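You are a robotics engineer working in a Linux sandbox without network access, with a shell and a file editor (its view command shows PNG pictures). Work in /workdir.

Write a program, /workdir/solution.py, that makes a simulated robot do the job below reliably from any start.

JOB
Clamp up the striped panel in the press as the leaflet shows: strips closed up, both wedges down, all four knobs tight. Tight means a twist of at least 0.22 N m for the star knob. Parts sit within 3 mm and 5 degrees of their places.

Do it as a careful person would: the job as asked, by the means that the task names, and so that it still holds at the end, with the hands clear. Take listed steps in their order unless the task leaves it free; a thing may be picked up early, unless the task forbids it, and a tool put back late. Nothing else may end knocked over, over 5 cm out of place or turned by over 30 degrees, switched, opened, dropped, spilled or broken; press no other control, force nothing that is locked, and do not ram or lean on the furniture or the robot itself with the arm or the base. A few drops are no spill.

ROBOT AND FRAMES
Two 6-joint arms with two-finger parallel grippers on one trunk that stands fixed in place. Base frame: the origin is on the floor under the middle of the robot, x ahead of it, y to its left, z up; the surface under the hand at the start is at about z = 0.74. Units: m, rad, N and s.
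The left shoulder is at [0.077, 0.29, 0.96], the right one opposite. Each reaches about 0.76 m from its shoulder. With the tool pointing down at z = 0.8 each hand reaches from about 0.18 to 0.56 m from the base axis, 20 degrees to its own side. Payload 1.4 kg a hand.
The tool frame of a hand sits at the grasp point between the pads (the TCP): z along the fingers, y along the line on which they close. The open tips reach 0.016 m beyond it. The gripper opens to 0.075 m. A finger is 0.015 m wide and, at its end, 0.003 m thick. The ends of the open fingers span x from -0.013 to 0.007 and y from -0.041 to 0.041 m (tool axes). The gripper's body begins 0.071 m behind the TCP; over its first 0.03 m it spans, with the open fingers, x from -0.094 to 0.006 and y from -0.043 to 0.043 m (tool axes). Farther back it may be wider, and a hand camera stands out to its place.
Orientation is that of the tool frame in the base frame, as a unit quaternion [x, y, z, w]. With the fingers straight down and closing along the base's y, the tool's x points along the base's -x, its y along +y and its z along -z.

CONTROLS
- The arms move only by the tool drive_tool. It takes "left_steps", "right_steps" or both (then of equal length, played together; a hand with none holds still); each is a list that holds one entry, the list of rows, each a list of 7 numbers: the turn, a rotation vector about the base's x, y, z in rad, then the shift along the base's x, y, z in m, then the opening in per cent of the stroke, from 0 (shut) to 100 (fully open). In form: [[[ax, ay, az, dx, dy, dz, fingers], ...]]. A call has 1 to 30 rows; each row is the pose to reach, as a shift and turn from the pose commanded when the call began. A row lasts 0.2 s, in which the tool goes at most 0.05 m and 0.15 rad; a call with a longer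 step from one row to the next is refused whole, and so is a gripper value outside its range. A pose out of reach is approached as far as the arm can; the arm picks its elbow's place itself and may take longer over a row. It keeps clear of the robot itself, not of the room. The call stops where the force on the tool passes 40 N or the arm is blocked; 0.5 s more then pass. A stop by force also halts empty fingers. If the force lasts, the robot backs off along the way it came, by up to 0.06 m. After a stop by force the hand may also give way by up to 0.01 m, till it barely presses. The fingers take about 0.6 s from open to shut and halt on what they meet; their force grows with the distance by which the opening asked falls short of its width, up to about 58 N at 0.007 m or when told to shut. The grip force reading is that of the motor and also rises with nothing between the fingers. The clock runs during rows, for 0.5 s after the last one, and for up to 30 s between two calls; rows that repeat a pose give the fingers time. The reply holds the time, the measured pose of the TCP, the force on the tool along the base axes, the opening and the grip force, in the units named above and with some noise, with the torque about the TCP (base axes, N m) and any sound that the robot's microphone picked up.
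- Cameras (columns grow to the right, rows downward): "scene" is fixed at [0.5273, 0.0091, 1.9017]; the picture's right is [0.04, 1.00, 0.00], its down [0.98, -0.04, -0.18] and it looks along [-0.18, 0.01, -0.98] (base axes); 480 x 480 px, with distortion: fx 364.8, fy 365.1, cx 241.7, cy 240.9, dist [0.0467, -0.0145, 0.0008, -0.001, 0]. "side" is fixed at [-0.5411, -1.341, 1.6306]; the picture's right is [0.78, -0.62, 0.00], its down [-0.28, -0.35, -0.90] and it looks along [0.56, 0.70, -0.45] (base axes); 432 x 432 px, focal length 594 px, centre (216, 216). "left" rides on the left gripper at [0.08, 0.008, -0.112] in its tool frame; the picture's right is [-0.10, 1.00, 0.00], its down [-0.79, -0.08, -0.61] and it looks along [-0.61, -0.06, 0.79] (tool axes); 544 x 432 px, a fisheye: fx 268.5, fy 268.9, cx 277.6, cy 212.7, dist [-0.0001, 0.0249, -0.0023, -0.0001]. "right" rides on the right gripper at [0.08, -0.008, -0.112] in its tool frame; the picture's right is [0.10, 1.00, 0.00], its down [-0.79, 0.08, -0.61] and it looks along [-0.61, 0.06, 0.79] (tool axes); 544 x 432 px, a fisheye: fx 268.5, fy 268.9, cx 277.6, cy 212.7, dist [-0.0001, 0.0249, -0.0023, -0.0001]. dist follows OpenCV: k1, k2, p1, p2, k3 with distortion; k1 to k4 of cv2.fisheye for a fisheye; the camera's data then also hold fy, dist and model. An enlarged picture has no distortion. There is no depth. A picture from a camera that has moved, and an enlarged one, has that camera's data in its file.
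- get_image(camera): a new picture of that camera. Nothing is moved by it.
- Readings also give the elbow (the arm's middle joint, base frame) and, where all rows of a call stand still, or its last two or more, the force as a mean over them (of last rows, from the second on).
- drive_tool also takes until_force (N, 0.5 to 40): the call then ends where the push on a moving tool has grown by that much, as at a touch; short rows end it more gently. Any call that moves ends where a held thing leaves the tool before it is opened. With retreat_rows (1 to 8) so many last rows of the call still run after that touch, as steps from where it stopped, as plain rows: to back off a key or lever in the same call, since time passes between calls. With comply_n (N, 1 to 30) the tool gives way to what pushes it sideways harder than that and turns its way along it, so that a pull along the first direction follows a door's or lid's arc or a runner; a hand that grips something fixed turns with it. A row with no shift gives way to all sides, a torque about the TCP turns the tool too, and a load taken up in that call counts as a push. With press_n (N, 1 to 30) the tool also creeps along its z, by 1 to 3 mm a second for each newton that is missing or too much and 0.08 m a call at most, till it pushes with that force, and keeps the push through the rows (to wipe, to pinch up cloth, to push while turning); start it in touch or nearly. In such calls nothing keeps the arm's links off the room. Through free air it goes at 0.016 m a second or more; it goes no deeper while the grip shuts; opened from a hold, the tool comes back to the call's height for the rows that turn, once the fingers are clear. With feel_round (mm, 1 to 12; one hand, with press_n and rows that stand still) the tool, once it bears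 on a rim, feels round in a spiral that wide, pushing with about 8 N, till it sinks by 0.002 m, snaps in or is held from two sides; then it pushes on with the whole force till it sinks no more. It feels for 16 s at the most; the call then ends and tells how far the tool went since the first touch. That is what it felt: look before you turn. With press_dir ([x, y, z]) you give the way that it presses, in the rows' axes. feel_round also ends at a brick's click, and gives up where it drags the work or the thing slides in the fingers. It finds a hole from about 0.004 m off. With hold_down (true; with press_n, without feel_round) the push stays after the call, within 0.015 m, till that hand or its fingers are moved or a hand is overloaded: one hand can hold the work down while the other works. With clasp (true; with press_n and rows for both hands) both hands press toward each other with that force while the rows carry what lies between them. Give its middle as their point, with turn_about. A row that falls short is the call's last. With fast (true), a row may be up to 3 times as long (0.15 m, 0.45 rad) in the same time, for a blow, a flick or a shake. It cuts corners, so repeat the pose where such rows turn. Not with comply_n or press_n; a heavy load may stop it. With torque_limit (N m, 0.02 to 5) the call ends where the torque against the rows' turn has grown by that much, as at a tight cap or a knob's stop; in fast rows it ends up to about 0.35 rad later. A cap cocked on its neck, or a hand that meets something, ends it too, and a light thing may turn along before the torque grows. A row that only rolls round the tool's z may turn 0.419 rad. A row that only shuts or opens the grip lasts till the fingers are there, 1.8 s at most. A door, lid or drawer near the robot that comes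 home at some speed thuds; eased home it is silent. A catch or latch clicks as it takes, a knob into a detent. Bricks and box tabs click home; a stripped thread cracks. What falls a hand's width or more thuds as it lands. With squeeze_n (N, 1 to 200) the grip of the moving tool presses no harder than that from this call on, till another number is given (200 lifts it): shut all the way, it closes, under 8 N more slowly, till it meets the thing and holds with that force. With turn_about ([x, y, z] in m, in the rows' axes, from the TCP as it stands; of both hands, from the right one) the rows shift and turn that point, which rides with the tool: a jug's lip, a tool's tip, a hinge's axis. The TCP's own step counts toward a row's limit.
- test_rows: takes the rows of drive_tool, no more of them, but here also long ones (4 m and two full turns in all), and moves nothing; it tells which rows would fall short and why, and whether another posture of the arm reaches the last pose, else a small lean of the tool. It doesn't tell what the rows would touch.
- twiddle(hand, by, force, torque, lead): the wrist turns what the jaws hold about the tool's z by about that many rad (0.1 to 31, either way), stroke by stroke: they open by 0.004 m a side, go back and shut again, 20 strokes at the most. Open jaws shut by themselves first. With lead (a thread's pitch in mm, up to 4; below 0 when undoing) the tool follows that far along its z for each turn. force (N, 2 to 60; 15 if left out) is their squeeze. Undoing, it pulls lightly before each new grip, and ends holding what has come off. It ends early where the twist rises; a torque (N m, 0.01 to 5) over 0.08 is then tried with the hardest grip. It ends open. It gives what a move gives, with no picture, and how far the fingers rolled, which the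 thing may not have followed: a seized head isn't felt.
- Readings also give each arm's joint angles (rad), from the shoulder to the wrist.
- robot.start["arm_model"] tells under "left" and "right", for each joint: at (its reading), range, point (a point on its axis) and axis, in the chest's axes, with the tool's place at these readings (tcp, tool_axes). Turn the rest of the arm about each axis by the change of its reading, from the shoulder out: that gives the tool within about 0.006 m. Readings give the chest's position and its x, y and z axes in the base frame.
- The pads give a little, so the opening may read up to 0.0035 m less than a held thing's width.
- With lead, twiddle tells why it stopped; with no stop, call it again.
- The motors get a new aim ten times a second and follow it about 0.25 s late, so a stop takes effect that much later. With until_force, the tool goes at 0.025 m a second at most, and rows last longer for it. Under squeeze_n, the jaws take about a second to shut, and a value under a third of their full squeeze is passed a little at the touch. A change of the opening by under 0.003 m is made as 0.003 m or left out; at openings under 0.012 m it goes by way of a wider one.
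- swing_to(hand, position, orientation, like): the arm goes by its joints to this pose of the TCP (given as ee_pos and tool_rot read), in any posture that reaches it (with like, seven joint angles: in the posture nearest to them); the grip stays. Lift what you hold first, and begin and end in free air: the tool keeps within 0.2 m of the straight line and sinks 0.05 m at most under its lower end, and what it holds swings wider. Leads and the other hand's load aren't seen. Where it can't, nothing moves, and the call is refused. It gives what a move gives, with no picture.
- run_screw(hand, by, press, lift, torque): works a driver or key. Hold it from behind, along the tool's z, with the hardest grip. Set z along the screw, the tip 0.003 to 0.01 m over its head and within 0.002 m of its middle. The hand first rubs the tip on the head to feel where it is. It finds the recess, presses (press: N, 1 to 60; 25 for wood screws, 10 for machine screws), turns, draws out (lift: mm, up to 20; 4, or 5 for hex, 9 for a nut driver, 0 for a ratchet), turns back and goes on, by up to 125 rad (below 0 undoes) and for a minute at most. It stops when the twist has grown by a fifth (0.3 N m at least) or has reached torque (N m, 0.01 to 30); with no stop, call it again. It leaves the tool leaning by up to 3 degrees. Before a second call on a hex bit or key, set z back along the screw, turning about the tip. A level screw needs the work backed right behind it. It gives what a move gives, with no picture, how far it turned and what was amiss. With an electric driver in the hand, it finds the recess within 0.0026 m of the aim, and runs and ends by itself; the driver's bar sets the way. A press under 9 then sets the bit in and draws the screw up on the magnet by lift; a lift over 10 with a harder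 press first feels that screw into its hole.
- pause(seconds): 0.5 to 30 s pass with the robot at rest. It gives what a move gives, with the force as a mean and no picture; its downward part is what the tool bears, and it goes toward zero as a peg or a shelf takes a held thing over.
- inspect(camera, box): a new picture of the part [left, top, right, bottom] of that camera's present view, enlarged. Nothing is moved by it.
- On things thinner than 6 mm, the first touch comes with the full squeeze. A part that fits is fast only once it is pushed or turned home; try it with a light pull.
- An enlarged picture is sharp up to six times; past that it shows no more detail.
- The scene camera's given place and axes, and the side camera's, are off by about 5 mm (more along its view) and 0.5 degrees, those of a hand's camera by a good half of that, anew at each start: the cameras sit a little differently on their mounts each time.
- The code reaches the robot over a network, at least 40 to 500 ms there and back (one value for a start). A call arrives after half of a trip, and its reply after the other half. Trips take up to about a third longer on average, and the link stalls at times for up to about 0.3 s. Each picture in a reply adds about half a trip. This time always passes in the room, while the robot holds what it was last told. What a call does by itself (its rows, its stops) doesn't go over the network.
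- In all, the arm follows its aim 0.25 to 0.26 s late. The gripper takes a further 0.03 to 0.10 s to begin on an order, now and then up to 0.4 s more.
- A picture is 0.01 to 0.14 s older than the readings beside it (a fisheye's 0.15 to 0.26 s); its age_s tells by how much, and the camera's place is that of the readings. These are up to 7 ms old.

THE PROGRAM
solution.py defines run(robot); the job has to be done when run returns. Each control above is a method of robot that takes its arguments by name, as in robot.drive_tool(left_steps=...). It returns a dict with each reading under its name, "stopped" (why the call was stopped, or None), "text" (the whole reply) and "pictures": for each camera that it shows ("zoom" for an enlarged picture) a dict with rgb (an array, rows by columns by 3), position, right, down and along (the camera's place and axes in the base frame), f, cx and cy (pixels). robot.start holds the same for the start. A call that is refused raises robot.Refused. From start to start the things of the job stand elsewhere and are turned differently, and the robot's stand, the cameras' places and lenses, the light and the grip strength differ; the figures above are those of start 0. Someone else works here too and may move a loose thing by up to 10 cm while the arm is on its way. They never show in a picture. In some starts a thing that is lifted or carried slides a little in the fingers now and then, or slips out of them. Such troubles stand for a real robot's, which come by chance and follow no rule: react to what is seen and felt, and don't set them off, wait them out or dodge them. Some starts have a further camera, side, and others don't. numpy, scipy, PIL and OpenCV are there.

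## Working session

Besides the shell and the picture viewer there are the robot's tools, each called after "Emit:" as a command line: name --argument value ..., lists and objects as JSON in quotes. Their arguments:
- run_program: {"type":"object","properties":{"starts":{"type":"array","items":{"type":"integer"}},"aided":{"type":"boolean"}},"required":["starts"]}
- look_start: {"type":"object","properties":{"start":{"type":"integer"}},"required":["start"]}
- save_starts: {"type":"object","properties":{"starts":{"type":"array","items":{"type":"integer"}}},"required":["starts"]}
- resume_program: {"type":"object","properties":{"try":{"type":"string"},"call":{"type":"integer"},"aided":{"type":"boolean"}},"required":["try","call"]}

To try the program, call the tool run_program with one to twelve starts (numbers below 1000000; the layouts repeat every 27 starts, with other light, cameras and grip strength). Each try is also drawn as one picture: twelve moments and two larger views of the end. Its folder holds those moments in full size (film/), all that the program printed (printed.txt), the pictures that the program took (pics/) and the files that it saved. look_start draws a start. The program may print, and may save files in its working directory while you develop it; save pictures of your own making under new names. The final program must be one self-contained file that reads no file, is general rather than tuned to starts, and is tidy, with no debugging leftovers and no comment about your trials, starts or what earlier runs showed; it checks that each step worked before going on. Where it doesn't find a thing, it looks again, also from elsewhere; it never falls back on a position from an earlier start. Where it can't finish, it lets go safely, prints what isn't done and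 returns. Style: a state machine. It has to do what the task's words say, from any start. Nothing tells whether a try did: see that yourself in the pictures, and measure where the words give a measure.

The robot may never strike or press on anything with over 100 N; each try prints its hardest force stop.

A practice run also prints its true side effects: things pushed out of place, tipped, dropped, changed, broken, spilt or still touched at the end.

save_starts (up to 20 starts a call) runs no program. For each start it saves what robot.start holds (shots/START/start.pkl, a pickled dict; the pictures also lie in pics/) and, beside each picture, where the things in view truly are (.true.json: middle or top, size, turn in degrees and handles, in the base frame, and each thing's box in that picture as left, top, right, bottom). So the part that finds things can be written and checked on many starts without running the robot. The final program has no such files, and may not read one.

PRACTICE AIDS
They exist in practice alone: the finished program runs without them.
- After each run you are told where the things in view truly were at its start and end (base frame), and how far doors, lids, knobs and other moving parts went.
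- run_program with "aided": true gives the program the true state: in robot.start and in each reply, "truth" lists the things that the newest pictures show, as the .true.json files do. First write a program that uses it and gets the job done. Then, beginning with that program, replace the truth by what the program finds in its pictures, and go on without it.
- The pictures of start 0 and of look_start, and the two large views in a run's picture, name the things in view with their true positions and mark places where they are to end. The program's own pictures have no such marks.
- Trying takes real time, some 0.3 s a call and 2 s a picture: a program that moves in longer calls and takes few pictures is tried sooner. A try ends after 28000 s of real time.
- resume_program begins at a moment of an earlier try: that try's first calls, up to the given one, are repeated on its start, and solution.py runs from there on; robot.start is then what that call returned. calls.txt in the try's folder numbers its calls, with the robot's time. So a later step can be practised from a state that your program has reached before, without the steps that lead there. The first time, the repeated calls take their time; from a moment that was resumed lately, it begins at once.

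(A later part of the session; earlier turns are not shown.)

```bash
cd /workdir; cat src/f_cell.py
```

```text
# ---------------------------------------------------------------- picking and carrying

PAD = np.array([0, 0, 0.008])
LEANS = (0.15, 0.3, 0.0, 0.45, -0.15, 0.6, 0.72, -0.3, 0.84, 0.93, 0.99, 1.05, 1.11, 1.15)
BACK_LEANS = (-0.45, -0.6)
KNOB_WIDTH, PINCH, EMPTY = 0.035, 0.023, 0.012
MEASURED = {"press", *WEIGHT}
SLIP = loose([0.002, 0.0005, 0.002], [0.02, 0.04, 0.012])
# How much wider than the thing the fingers open, the gap that the hand keeps from all else, and what that costs.
TAKING = [(0.016, 0.003, 0), (0.011, 0.0025, 2.5), (0.008, 0.0012, 4)]
BRUSHING = [(0.008, -0.0006, 8), (0.008, -0.002, 30)]
LEAVING = [(0.007, 0.002, 0), (0.003, 0.001, 2)]
CLOSE = [190, 90, 370, 270]


def likeness(kind, rest):
    """How many turns about the vertical leave the part alike."""
    return 1 if rest.tilt > 0 else {"knob": 24, "wedge": 1, "wide ash": 1}.get(kind, 2)


def pad_pose(point, heading, lean):
    """The tool's pose that puts the middle of the fingertips at the point."""
    R = tool_axes(heading, lean)
    return Pose(point - R @ PAD, R)


class Grip:
    """A way to hold a thing in that rest: the tool's poses in its frame, one for each turn that leaves the thing alike.

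    A rough grip serves only to bring the thing to a handier spot.
    """

    def __init__(self, kind, rest, point, heading, lean, cost, rough=False):
        self.tools = [rest.inv @ turn @ pad_pose(np.array(point), heading, lean) for turn in all_round((0, 0, 0), [Pose()], likeness(kind, rest))]
        self.lean, self.cost, self.rough = lean, cost + 0.5 * (LEANS + BACK_LEANS).index(lean), rough
        self.width = KNOB_WIDTH if kind == "knob" else np.ptp(SHAPES[kind].corners @ self.tools[0].R[:, 1])


def upright_grips(kind):
    def short(by, heading, height):
        return -by * np.cos(heading), -by * np.sin(heading), height

    if kind == "knob":
        holds = [((0, 0, 0.0145), 0, 0), (short(0.003, 0, 0.017), 0, 10, True), (short(0.006, 0, 0.018), 0, 20, True)]
    elif kind == "wedge":
        holds = [((0, 0, 0.042), k * np.pi / 2, 9 * (k % 2)) for k in range(4)]
        holds += [(short(by, heading, height), heading, cost + 20 * abs(wrap(heading, np.pi / 2)), True) for heading in np.arange(64) * np.pi / 32
                  for by, height, cost in ((0, 0.043, 12), (0.004, 0.043, 16), (0.008, 0.044, 20), (0, 0.048, 28), (0.006, 0.048, 30))]
    else:
        holds = [(short(SHAPES[kind].high[0] - 0.087 + more, heading, 0.012), heading, cost)
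                 for heading in (0, np.pi)[:3 - likeness(kind, Pose())] for more, cost in ((0, 0), (0.018, 1.5), (0.036, 4))]
    return [Grip(kind, Pose(), point, heading, lean, *terms) for point, heading, *terms in holds for lean in LEANS]


def toppled_grips(kind, rest):
    """The jaws close along the line that the part has tipped over; a grip is rough unless its lean allows tipping it back."""
    grips = []
    for cost, height in enumerate((0.0155,) if kind == "knob" else (0.039, 0.0225, 0.006)):
        point = rest(height * Z)
        for way, lean, above in product((1, -1), LEANS + BACK_LEANS, (0, 0.004)):
            rough = not min(BACK_LEANS) <= lean + way * min(rest.tilt, np.pi / 2) <= max(LEANS)
            grips.append(Grip(kind, rest, (*point[:2], max(point[2], 0.012) + above), np.arccos(way), lean, cost + 500 * above, rough))
    return grips


GRIPS = {kind: {rest: sorted(toppled_grips(kind, rest) if rest.tilt > 0 else upright_grips(kind), key=lambda grip: grip.cost)
                for rest in RESTS[kind]} for kind in WEIGHT}


class Hold:
    """A grip as a hand can apply it to a thing at one pose: the tool's pose on the thing, and the one it comes in with."""

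    def __init__(self, hand, grip, pose, tool, taking, opening, cost):
        self.hand, self.grip, self.pose, self.tool, self.taking, self.opening = hand, grip, pose, tool, taking, opening
        self.cost = cost


class Cell:
    """The bench with what is known to be on it, and the two hands that work there."""

    def __init__(self, robot):
        self.robot = robot
        self.hands = [Hand(robot, name) for name in SIDE]
        self.survey, self.things, self.press, self.wary = Survey(robot), [], None, True

    def lying_about(self):
        return [thing for thing in self.things if all(thing is not hand.held for hand in self.hands)]

    # ---- looking through a hand

    def look(self, hand, doubts=None, zoom=None, strict=True):
        """Match a picture from the hand to the things; correct their places, the grasp and the arm's errors.

        The things named in the doubts, and the held one, are searched for more widely if they fit poorly.
        A picture that fits poorly as a whole corrects nothing; in a strict look the held thing has to be seen.
        """
        hand.settle()
        views = [hand.picture()] + ([hand.picture(zoom)] if zoom else [])
        camera, spread = hand.camera_spread()
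        tool, doubts = hand.tool, dict(doubts or {})
        items = {thing: Item(thing.shape, thing.pose, doubts.get(thing, thing.doubt), measured=thing.kind in MEASURED)
                 for thing in self.lying_about() if np.linalg.norm(thing.middle - camera.p) < 0.28 + thing.shape.radius}
        if hand.held:
            pose = tool @ hand.grasp
            slip = np.block([[tool.R, skew(tool(PAD) - pose.p) @ tool.R], [np.zeros((3, 3)), tool.R]])
            doubts[hand.held] = slip @ hand.slip
            items[hand.held] = Item(hand.held.shape, pose, doubts[hand.held], rides=True)
        fingers = Item(hand_shape(hand.width), tool, rides=True, measured=False)
        match = Match(views, camera, spread, [*items.values(), fingers]).search()
        for thing, doubt in doubts.items():
            item = items[thing]
            if thing.kind in TOPPLED and not thing.oriented and item.seen > 10:
                if thing.kind == "wedge" and not thing.toppled:
                    match.retry(item, [item.pose @ Pose.flat(0, 0, 0, k * np.pi / 2) for k in (1, 2, 3)], doubt * 0.5)
                if thing.toppled or item.quality < 0.6:
                    note("  any rest", thing.kind, item.agree, item.firm)  #D
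                    match.retry(item, all_round(thing.place, RESTS[thing.kind]), lying(0.004, 0.25), 0.03 if thing.toppled else 0.12)
            if item.seen > 10 and (item.agree < 0.55 or item.firm < 0.25 and not (item.rides and thing.kind == "wedge")):
                note("  retry", thing.kind, item.agree, item.firm)  #D
                match.retry(item, [item.start], doubt * (5 if item.rides else 2.5))
        note("look", hand.name, "agree", match.agree, "cam", camera.twist_to(match.camera) * 1e3, [(t.kind, round(i.seen), round(float(i.agree), 2), round(float(i.firm), 2)) for t, i in items.items() if i.seen > 10])  #D
        DEV.show(match)  #D
        fits = sum(item.seen * (item.agree - 0.45) for item in items.values() if not item.rides and item.seen > 10) >= 0
        if fits:
            hand.learn(match)
        for thing, item in items.items():
            item.found = item.seen > 10 and item.agree > 0.45 and (fits or item.rides)
            if item.found and item.rides:
                note("  grasp change", hand.grasp.twist_to(tool.inv @ item.pose) * 1e3)  #D
                hand.grasp = tool.inv @ item.pose
            elif item.found and (thing in doubts or not thing.settled):
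                thing.pose, thing.sighted = item.pose, thing.sighted or item.seen > 50
        if hand.held and (hand.width < EMPTY or strict and not (fits and items[hand.held].found)):
            raise Trouble(f"the {hand.held.kind} is not seen in the fingers")
        return match, items

    def measure(self, hand, thing, doubt, zoom=None):
        """Look for the thing through the hand and correct its pose."""
        match, items = self.look(hand, {thing: doubt}, zoom)
        if not items[thing].found:
            thing.sighted = False
            raise Trouble(f"the {thing.kind} is not where it was expected")
        return match, items

    def view(self, place, height):
        """Bring a hand with open fingers to where its camera looks down on the place; gives that hand, if one can."""
        for lean, back in ((0.15, 0), (0.45, 0.02), (0.72, 0.05), (0.93, 0.08), (1.05, 0.12)):
            for hand, aside in product(sorted(self.hands, key=lambda hand: -hand.side * place[1]), (0, 0.4, -0.4)):
                heading = bearing(hand.side, place) + aside
                tool = pad_pose(place + height * Z - back * rot(heading * Z)[:, 0], heading, lean)
                if self.reaches(hand, tool) and self.clearance(tool, STROKE) > 0.015:
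                    hand.opening = STROKE
                    self.travel(hand, tool)
                    return hand
        return None

    def sight(self, thing, doubt):
        """Measure a small thing from above, where nothing hides it."""
        hand = self.view(thing.place, 0.11)
        if hand is None:
            raise Trouble(f"no hand can look at a {thing.kind}")
        self.measure(hand, thing, lying(doubt, 0.1), hand.box_round(thing.middle, 150))
        thing.oriented = True

    def search(self, kind, near):
        """Look over the bench through the hands, from that point outward, for a part that the scene camera misses."""
        shape, places = SHAPES[kind], self.press.pose(np.array([[x, y, 0] for x in (-0.1, 0.1) for y in np.arange(-0.48, 0.5, 0.16)]))
        for place in sorted(places, key=lambda place: np.linalg.norm(place - near)):
            hand = self.view(place, 0.17)
            if hand is None:
                continue
            match, items = self.look(hand)
            rivals = []
            for level in (0, RUNNER_TOP, PANEL_TOP):
                points = place + grid(0.13, 0.1, 0.003) + level * Z
                inside, borne = (np.any([thing.holds(points + h * Z) for thing in self.things], 0) for h in (0.005, -0.005))
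                shifts = points[~inside & (borne | (level == 0))] - place
                for rest in RESTS[kind] if len(shifts) else ():
                    pose = sweep(match.views[0], match.camera, shape, all_round(place, [rest], int(1000 * shape.radius)), shifts)
                    rivals.append(Item(shape, pose, lying(0.003, 0.003 / shape.radius)))
                    others = [Item(item.shape, item.frame @ item.local, measured=False) for item in match.items]
                    Match(match.views, match.camera, FIXED, [rivals[-1]] + others).search(2, 480)
                    note("  search", level, round(rest.tilt, 1), rivals[-1].pose.p * 1e3, rivals[-1].seen, rivals[-1].agree, rivals[-1].firm)  #D
            best = max(rivals, key=lambda item: item.quality * min(item.seen / 40, 1), default=None)
            if best and best.seen > 25 and best.agree > 0.7 and best.quality > 0.55:
                return Thing(kind, best.pose)
        raise Trouble(f"a {kind} is not to be found")

    # ---- keeping clear

    @staticmethod
    def bodies(tool, width, held, grasp):
        return [(hand_shape(round(width, 3)), tool)] + ([(held.shape, tool @ grasp)] if held else [])

    def clearance(self, tool, width, held=None, grasp=None, ignore=(), beyond=0.02):
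        """The least gap from the hand, and from what it holds, to the bench and the things on it."""
        bodies = self.bodies(tool, width, held, grasp)
        things = [thing for thing in self.lying_about() if thing is not held and thing not in ignore]
        gaps = [thing.gap(shape, pose, beyond) for shape, pose in bodies for thing in things]
        return min([beyond] + gaps + [pose(shape.corners)[:, 2].min() - BENCH for shape, pose in bodies])

    def raised(self, hand, pose, height):
        """The pose lifted by the height, and drawn toward the shoulder if the arm needs that."""
        inward = unit((shoulder(hand.side) - pose.p) * [1, 1, 0])
        for back in (0, 0.1, 0.3, 0.6, 1.0):
            above = pose.shifted(height * (Z + back * inward))
            if hand.solve(above, -0.02) is not None:
                return above
        return None

    def route(self, hand, goal):
        """Joint angles up, across and down to the goal: well clear of everything, but for its two ends."""
        start, width = hand.tool, hand.width if hand.held else hand.opening

        def gaps(q):
            return self.clearance(hand.tool_at(q), width, hand.held, hand.grasp), hand.trunk_gap(q, hand.held, hand.grasp)

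        def safe(q):
            tool = hand.tool_at(q)
            away = min(np.linalg.norm((tool.p - end.p)[:2]) + 0.1 * np.linalg.norm(end.twist_to(tool)[3:]) for end in (start, goal))
            lowest = min(pose(shape.corners)[:, 2].min() for shape, pose in self.bodies(tool, width, hand.held, hand.grasp))
            gap, trunk = gaps(q)
            return gap >= min(0.018, needed + 0.15 * away) and trunk >= needed and lowest - BENCH >= min(0.052, away)

        needed = min(0.012, 0.7 * min(gaps(hand.solve(goal, -0.04))))
        least = min(0.001, min(gaps(hand.q)) - 0.001)
        for height in (0, 0.03, 0.06, 0.09, 0.12, 0.16, 0.2, 0.25):
            level = min(start.p[2], goal.p[2]) + height
            over_start = self.raised(hand, start, max(level - start.p[2], 0))
            over_goal = self.raised(hand, goal, max(level - goal.p[2], 0.012))
            if over_start is None or over_goal is None:
                continue
            up, down = hand.line(start, [over_start], 0.025), hand.line(over_goal, [goal], 0.012)
            if up is None or down is None:
                continue
            a, b = up[-1], hand.solve(over_goal, -0.04)
            n = int(max(np.abs(b - a).max() / 0.11, np.linalg.norm(over_goal.p - over_start.p) / 0.03)) + 1
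            across = [a + (b - a) * k / (2 * n) for k in range(2 * n + 1)]
            if all(map(safe, across)) and all(min(gaps(q)) > least for q in up[1:] + down):
                return up + across[2::2] + down
        raise Trouble(f"no clear way for the {hand.name} arm")

    def travel(self, hand, goal):
        for other in self.hands:
            if other is not hand:
                self.retire(other)
        if hand.solve(goal, -0.04) is None:
            raise Trouble(f"the {hand.name} arm cannot reach")
        hand.follow(self.route(hand, goal))

    def rise(self, hand, height, **options):
        above = self.raised(hand, hand.tool, height)
        if above is not None and height > 0:
            hand.move(above, **{"step": 0.012, **options})

    def retire(self, hand):
        """Lift the hand clear of everything and park it."""
        if not hand.parked:
            try:
                hand.follow(self.route(hand, hand.tool_at(inverse(hand.side, hand.rest))))
            except Trouble:
                self.rise(hand, BENCH + 0.17 - hand.tool.p[2], step=0.03)
            hand.park()

    # ---- grasping

    def reaches(self, hand, tool):
        """Whether the hand can come straight down to this pose."""
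        low = hand.solve(tool, 0.02)
        high = None if low is None else hand.solve(tool.shifted(0.035 * Z), 0.0)
< truncated lines 273-276 >
...eave it there."""
        fits = LEAVING if not taking else TAKING + BRUSHING if grip.rough else TAKING
        for tilt in (0, 0.14, -0.14, 0.28, -0.28) if taking and thing.shape.radius > 0.1 else (0,):
            tilted = [tool.nudged(np.r_[0.014 * abs(tilt) * Z, tilt * np.cross(tool.R[:, 1], Z)], tool(PAD)) for tool in grip.tools]
            rooms = [joint_room(hand.solve(pose @ tool)) for tool in tilted]
            for k in np.argsort(rooms)[::-1]:
                tool = pose @ tilted[k]
                if rooms[k] > 0.02 and self.reaches(hand, tool):
                    for spare, margin, cost in fits:
                        if all(self.clearance(tool.shifted(h * Z), grip.width + spare, ignore=[thing], beyond=0.004) > margin for h in (0, 0.02)):
                            bend = hand.solve(tool)[2]
                            stretch = max(1.2 - bend, 0) * (2 if taking else 10) + 15 * max(STRETCHED - bend, 0)
                            cost += 40 * abs(tilt) + 12 * max(0.3 - rooms[k], 0) + stretch
                            return Hold(hand, grip, pose, grip.tools[k], tilted[k], grip.width + spare, cost)
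        return None

    def plan(self, things, goals):
        """The next carry (thing, hold, hold at its end) toward one of the goals: straight there, or to a spot for a new grip."""
        grips = GRIPS[things[0].kind][things[0].rest]
        ends = [end for hand in self.hands for grip in grips if not grip.rough
                and (end := next(filter(None, (self.find_hold(hand, things[0], goal, grip, False) for goal in goals)), None))]

        def best(thing, pose, ends):
            """The cheapest (cost, hold, end) that takes the thing at the pose with the hand and grip of one of the ends."""
            found = (np.inf, None, None)
            for end in sorted(ends, key=lambda end: end.cost + end.grip.cost):
                if end.cost + end.grip.cost < found[0] and (hold := self.find_hold(end.hand, thing, pose, end.grip, True)):
                    found = min(found, (end.cost + end.grip.cost + hold.cost, hold, end), key=lambda e: e[0])
            return found

        (cost, hold, end), thing = min(((best(thing, thing.pose, ends), thing) for thing in things), key=lambda e: e[0][0])
        if hold:
            return thing, hold, end
        options = []
        for thing in things:
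            holds = (hold for grip in grips for hand in self.hands if (hold := self.find_hold(hand, thing, thing.pose, grip, True)))
            holds = sorted(islice(holds, 24), key=lambda hold: hold.cost + hold.grip.cost)
            found = 0
            for spot in self.free_spots(thing, thing.rest) if holds else ():
                first = next(((hold, end) for hold in holds[:12] if (end := self.find_hold(hold.hand, thing, spot, hold.grip, False))), None)
                onward = best(thing, spot, ends)[0] if first else np.inf
                if onward < np.inf:
                    hold, end = first
                    cost = hold.cost + hold.grip.cost + end.cost + 2 * onward + 10 * np.linalg.norm(spot.p - thing.pose.p)
                    options.append((cost, len(options), thing, hold, end))
                    if (found := found + 1) == 8:
                        break
        return min(options)[2:] if options else None

    def free_spots(self, thing, rest):
        """Poses in that rest on the bench with room round them, the nearest first."""
        others = [other for other in self.lying_about() if other is not thing]
        origin = self.press.pose.p
        places = [np.array([x, y, BENCH]) for x in np.arange(0.27, 0.63, 0.05) for y in np.arange(-0.45, 0.46, 0.05)]
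        for place in sorted(places, key=lambda place: np.linalg.norm(place - thing.pose.p) + 0.7 * np.linalg.norm(place - origin)):
            for yaw in np.arange(0, 2 * np.pi / likeness(thing.kind, thing.rest) - 0.01, np.pi / 4):
                spot = Pose.flat(*place, yaw) @ rest
                corners = spot(thing.shape.corners)
                if (depth_in(corners, self.survey.mat).min() > 0.02 and corners[:, 0].min() > 0.2
                        and all(other.gap(thing.shape, spot, 0.025) >= 0.025 for other in others)):
                    yield spot

    def pick(self, thing, hold):
        """Look at the thing from just above and take it; false if it lies otherwise than the hold was planned for."""
        hand, planned, rest = hold.hand, thing.pose, thing.rest
        hand.opening = hold.opening
        self.travel(hand, (planned @ hold.taking).shifted(0.035 * Z))
        _, items = self.measure(hand, thing, lying(0.003, 0.002 / thing.shape.radius))
        thing.oriented = thing.oriented or thing.kind in TOPPLED
        if thing.rest is not rest:
            return False
        if thing.kind == "knob" and not thing.toppled:
            back = Pose(R=thing.pose.R.T @ planned.R)
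            hold.tool, hold.taking, planned = back @ hold.tool, back @ hold.taking, planned @ back.inv
        note("pick", thing.kind, "seen off", planned.twist_to(thing.pose) * 1e3, round(items[thing].quality, 2))  #D
        tool = thing.pose @ hold.taking
        for other, item in items.items():
            odd = item.quality < 0.48 if other is thing else item.seen > 60 and item.agree < 0.25
            if self.wary and odd and other.gap(hand_shape(hand.width), tool, 0.08) < 0.08:
                self.wary = False
                raise Trouble(f"a {other.kind} has been moved")
        change = planned.twist_to(thing.pose)
        if np.linalg.norm(change[:3]) > 0.01 or np.linalg.norm(change[3:]) > 0.3 or hand.solve(tool, -0.03) is None:
            return False
        hand.move(tool.shifted(0.02 * Z), tool.shifted(0.008 * Z))
        hand.arrive(tool, tool.shifted(0.008 * Z))
        hand.set_opening(0)
        note("gripped", thing.kind, hand.width, hold.grip.width, "off", tool.inv(hand.tool.p) * 1e3)  #D
        if abs(hand.width - hold.grip.width + 0.0015) > (0.012 if hold.grip.rough or thing.toppled else 0.0035):
            raise Trouble(f"the fingers missed the {thing.kind}")
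        grasp = hand.tool.inv @ thing.pose
        hand.held, hand.grasp = thing, Pose(grasp.p * [1, 0, 1] + hold.tool.inv.p * Y, hold.tool.inv.R)
        hand.slip = np.c_[SLIP, np.r_[0, 0, 0, 0.2 * hold.tool.R[2]]] if hold.grip.rough or thing.kind == "knob" else SLIP
        self.wary = True
        self.rise(hand, 0.025)
        if self.look(hand, zoom=CLOSE if thing.shape.radius < 0.1 else None, strict=False)[1][thing].agree > 0.7:
            hand.slip = 0.4 * hand.slip
        return True

    def release(self, hand, spare=0.010):
        hand.held.pose = hand.tool @ hand.grasp
        hand.held = None
        hand.set_opening(hand.width + spare)

    def hover(self, hand, pose, zoom=None):
        """Bring the held thing to the pose and see how it lies in the fingers; go on until the two agree."""
        thing = hand.held
        for _ in range(4):
            self.travel(hand, pose @ hand.grasp.inv)
            if not self.look(hand, zoom=zoom, strict=False)[1][thing].found:
                self.rise(hand, 0.02)
                self.look(hand, zoom=zoom)
            elif np.linalg.norm((hand.tool @ hand.grasp)(thing.shape.corners) - pose(thing.shape.corners), axis=1).max() < 0.008:
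                return
        raise Trouble(f"the {thing.kind} does not come to lie over its place")

    def set_down(self, hand, spot):
        """Set the held thing on the bench."""
        def level(pose):
            return spot.nudged(spot.twist_to(pose) * [1, 1, 0, 0, 0, 1])

        thing = hand.held
        self.travel(hand, spot.shifted(0.015 * Z) @ hand.grasp.inv)
        self.look(hand, zoom=CLOSE if thing.kind in TOPPLED else None, strict=False)
        aim = level(hand.tool @ hand.grasp)
        hand.move(*[aim.shifted(h * Z) @ hand.grasp.inv for h in (0.008, -0.001)], step=0.004, learn=0)
        self.release(hand, 0.02 if thing.kind in TOPPLED else 0.01)
        thing.pose, thing.sighted, thing.oriented = level(thing.pose), False, thing.oriented and thing.kind not in TOPPLED
        self.rise(hand, 0.035)

    def put_aside(self, hand):
        """Stand the held thing on the nearest free spot that the hand can reach with it."""
        thing = hand.held
        thing.pose = hand.tool @ hand.grasp
        for spot in self.free_spots(thing, thing.rest):
            for place in (spot @ turn for turn in all_round((0, 0, 0), [Pose()], likeness(thing.kind, thing.rest))):
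                tool = place @ hand.grasp.inv
                if hand.solve(tool, 0.15) is not None and self.reaches(hand, tool) and self.clearance(tool.shifted(0.005 * Z), hand.width + 0.012) > 0.002:
                    return self.set_down(hand, place)
        drop = next(h for h in np.arange(0, 0.5, 0.002) if self.clearance(hand.tool.shifted(-h * Z), hand.width, thing, hand.grasp) < 0.001)
        hand.move(hand.tool.shifted(-drop * Z), learn=0)
        self.release(hand)

    def find_groove(self, strip):
        """Look at a long side of a wide ash strip, and turn its frame so that the groove lies at -y."""
        along = np.arange(-0.11, 0.11, 0.002)
        for offset, side in ((0.15, 1), (0.15, -1), (0.09, 1), (0.09, -1), (0.22, 1), (0.22, -1)):
            face = np.array([[(x, side * strip.shape.high[1], z) for x in along] for z in (0.0035, 0.0075, 0.009, 0.0105, 0.0148)])
            point = strip.pose((0, side * offset, 0.075))
            stands = ((hand, pad_pose(point + 0.03 * unit((point - shoulder(hand.side)) * [1, 1, 0]), heading, lean))
                      for lean in (0.15, 0.45, 0.72) for hand in sorted(self.hands, key=lambda hand: -hand.side * point[1])
                      for heading in wrap(strip.pose.yaw, np.pi) + np.array([0, np.pi]))
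            hand, tool = next(((hand, tool) for hand, tool in stands
                               if self.reaches(hand, tool) and self.clearance(tool, STROKE) > 0.015), (None, None))
            if hand is None:
                continue
            hand.opening = STROKE
            self.travel(hand, tool)
            match, items = self.measure(hand, strip, lying(0.003, 0.02), hand.box_round(strip.middle, 200))
            shade = match.brightness(items[strip].local(face))
            shade = shade[:, ~np.isnan(shade).any(0)]
            note("GROOVE", side, offset, shade.shape[1], np.median(shade, 1) if shade.size else None, np.degrees(strip.pose.yaw), strip.pose.p)  #D
            if shade.shape[1] > 30:
                groove = np.median(shade[1:4].min(0) / shade[[0, 4]].mean(0))
                note("  ratio", groove)  #D
                if not 0.85 < groove < 0.9:
                    if (groove < 0.85) == (side > 0):
                        strip.pose = strip.pose @ Pose.flat(0, 0, 0, np.pi)
                    strip.oriented = True
                    return
        raise Trouble("the groove of a wide ash strip cannot be seen")

    def draw_in(self, knob):
        """With the hand on its side, pinch the near rim of a knob that stands too far off for a grip, and draw it nearer."""
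        hand = min(self.hands, key=lambda hand: np.linalg.norm(knob.pose.p - shoulder(hand.side)))

        def pinch(aside, lean, roll):
            """The tool's pose with its lower finger under the star, and the level way in which it points."""
            heading = bearing(hand.side, knob.pose.p) + aside
            R, ahead = tool_axes(heading, lean) @ rot(roll * Z), rot(heading * Z)[:, 0]
            return Pose(knob.pose(0.016 * Z) - 0.008 * ahead - 0.016 * R[:, 2], R), ahead

        def fits(tool, ahead):
            way = [tool.shifted(-back * ahead) for back in (0, 0.03, 0.06, 0.09)]
            return all(self.reaches(hand, tool) and self.clearance(tool, PINCH, ignore=[knob]) > 0.001 for tool in way)

        stand = next((stand for stand in product((0, 0.2, -0.2, 0.4, -0.4), (1.2, 1.1), (np.pi / 2, -np.pi / 2)) if fits(*pinch(*stand))), None)
        if stand is None:
            raise Trouble("a knob is out of reach")
        (tool, ahead), hand.opening = pinch(*stand), PINCH
        note("DRAW", stand, hand.solve(tool))  #D
        self.travel(hand, tool.shifted(0.015 * Z - 0.03 * ahead))
        for above in (0.004, 0.001):
            self.measure(hand, knob, lying(0.002, 0.1), hand.box_round(knob.middle, 180))
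            tool, ahead = pinch(*stand)
            hand.move(tool.shifted(above * Z - 0.018 * ahead), step=0.004)
        hand.arrive(tool, tool.shifted(above * Z - 0.018 * ahead))
        hand.set_opening(0)
        note("pinched", hand.width, tool.inv(hand.tool.p) * 1e3)  #D
        self.look(hand, zoom=CLOSE)  #D
        if hand.width > 0.005:
            hand.move(tool.shifted(0.006 * Z - 0.01 * ahead), tool.shifted(0.006 * Z - 0.055 * ahead), tool.shifted(-0.06 * ahead), learn=0)
            knob.pose = knob.pose.shifted(-0.06 * ahead)
        hand.set_opening(PINCH)
        self.look(hand, zoom=CLOSE)  #D
        hand.move(hand.tool.shifted(0.002 * Z - 0.03 * ahead))
        knob.sighted = knob.oriented = False
        self.sight(knob, 0.005)

    def next_carry(self, things, goal):
        """A carry toward the goal for one of the things, or else one that helps a toppled thing up."""
        standing = [thing for thing in things if not thing.toppled]
        if standing:
            return self.plan(standing, [goal])
        thing = things[0]
        better = grounded(thing.shape, rot(-min(thing.rest.tilt, np.pi / 2) * Y) @ thing.rest.R)
        return self.plan([thing], list(self.free_spots(thing, better)))

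    def fetch(self, things, goal):
        """Take one of the things so that it can go to the goal; gives the hand and the thing's pose there."""
        for thing in things:
            if thing.kind == "wide ash" and not thing.oriented:
                self.find_groove(thing)
        for _ in range(12):
            carry = self.next_carry(things, goal)
            thing, hold, end = carry or (things[0], None, None)
            if thing.kind in TOPPLED and not thing.oriented and (carry is None or hold.grip.rough or thing.toppled):
                self.sight(thing, 0.003)
            elif carry is None and thing.kind == "knob" and not thing.toppled:
                self.draw_in(thing)
            elif carry is None:
                break
            else:
                note("FETCH", thing.kind, hold.hand.name, "lean", hold.grip.lean, "rough" * hold.grip.rough, "cost", hold.cost, end.cost, thing.pose.p, round(thing.rest.tilt, 1), "direct" if end.pose is goal else (end.pose.p, round(end.pose.tilt, 1)))  #D
                if self.pick(thing, hold):
                    there = end.pose @ end.tool @ hold.tool.inv
                    if end.pose is goal:
                        return hold.hand, there
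                    self.set_down(hold.hand, there)
                    things = [thing]
        raise Trouble(f"no way to bring a {things[0].kind} to its place")
```

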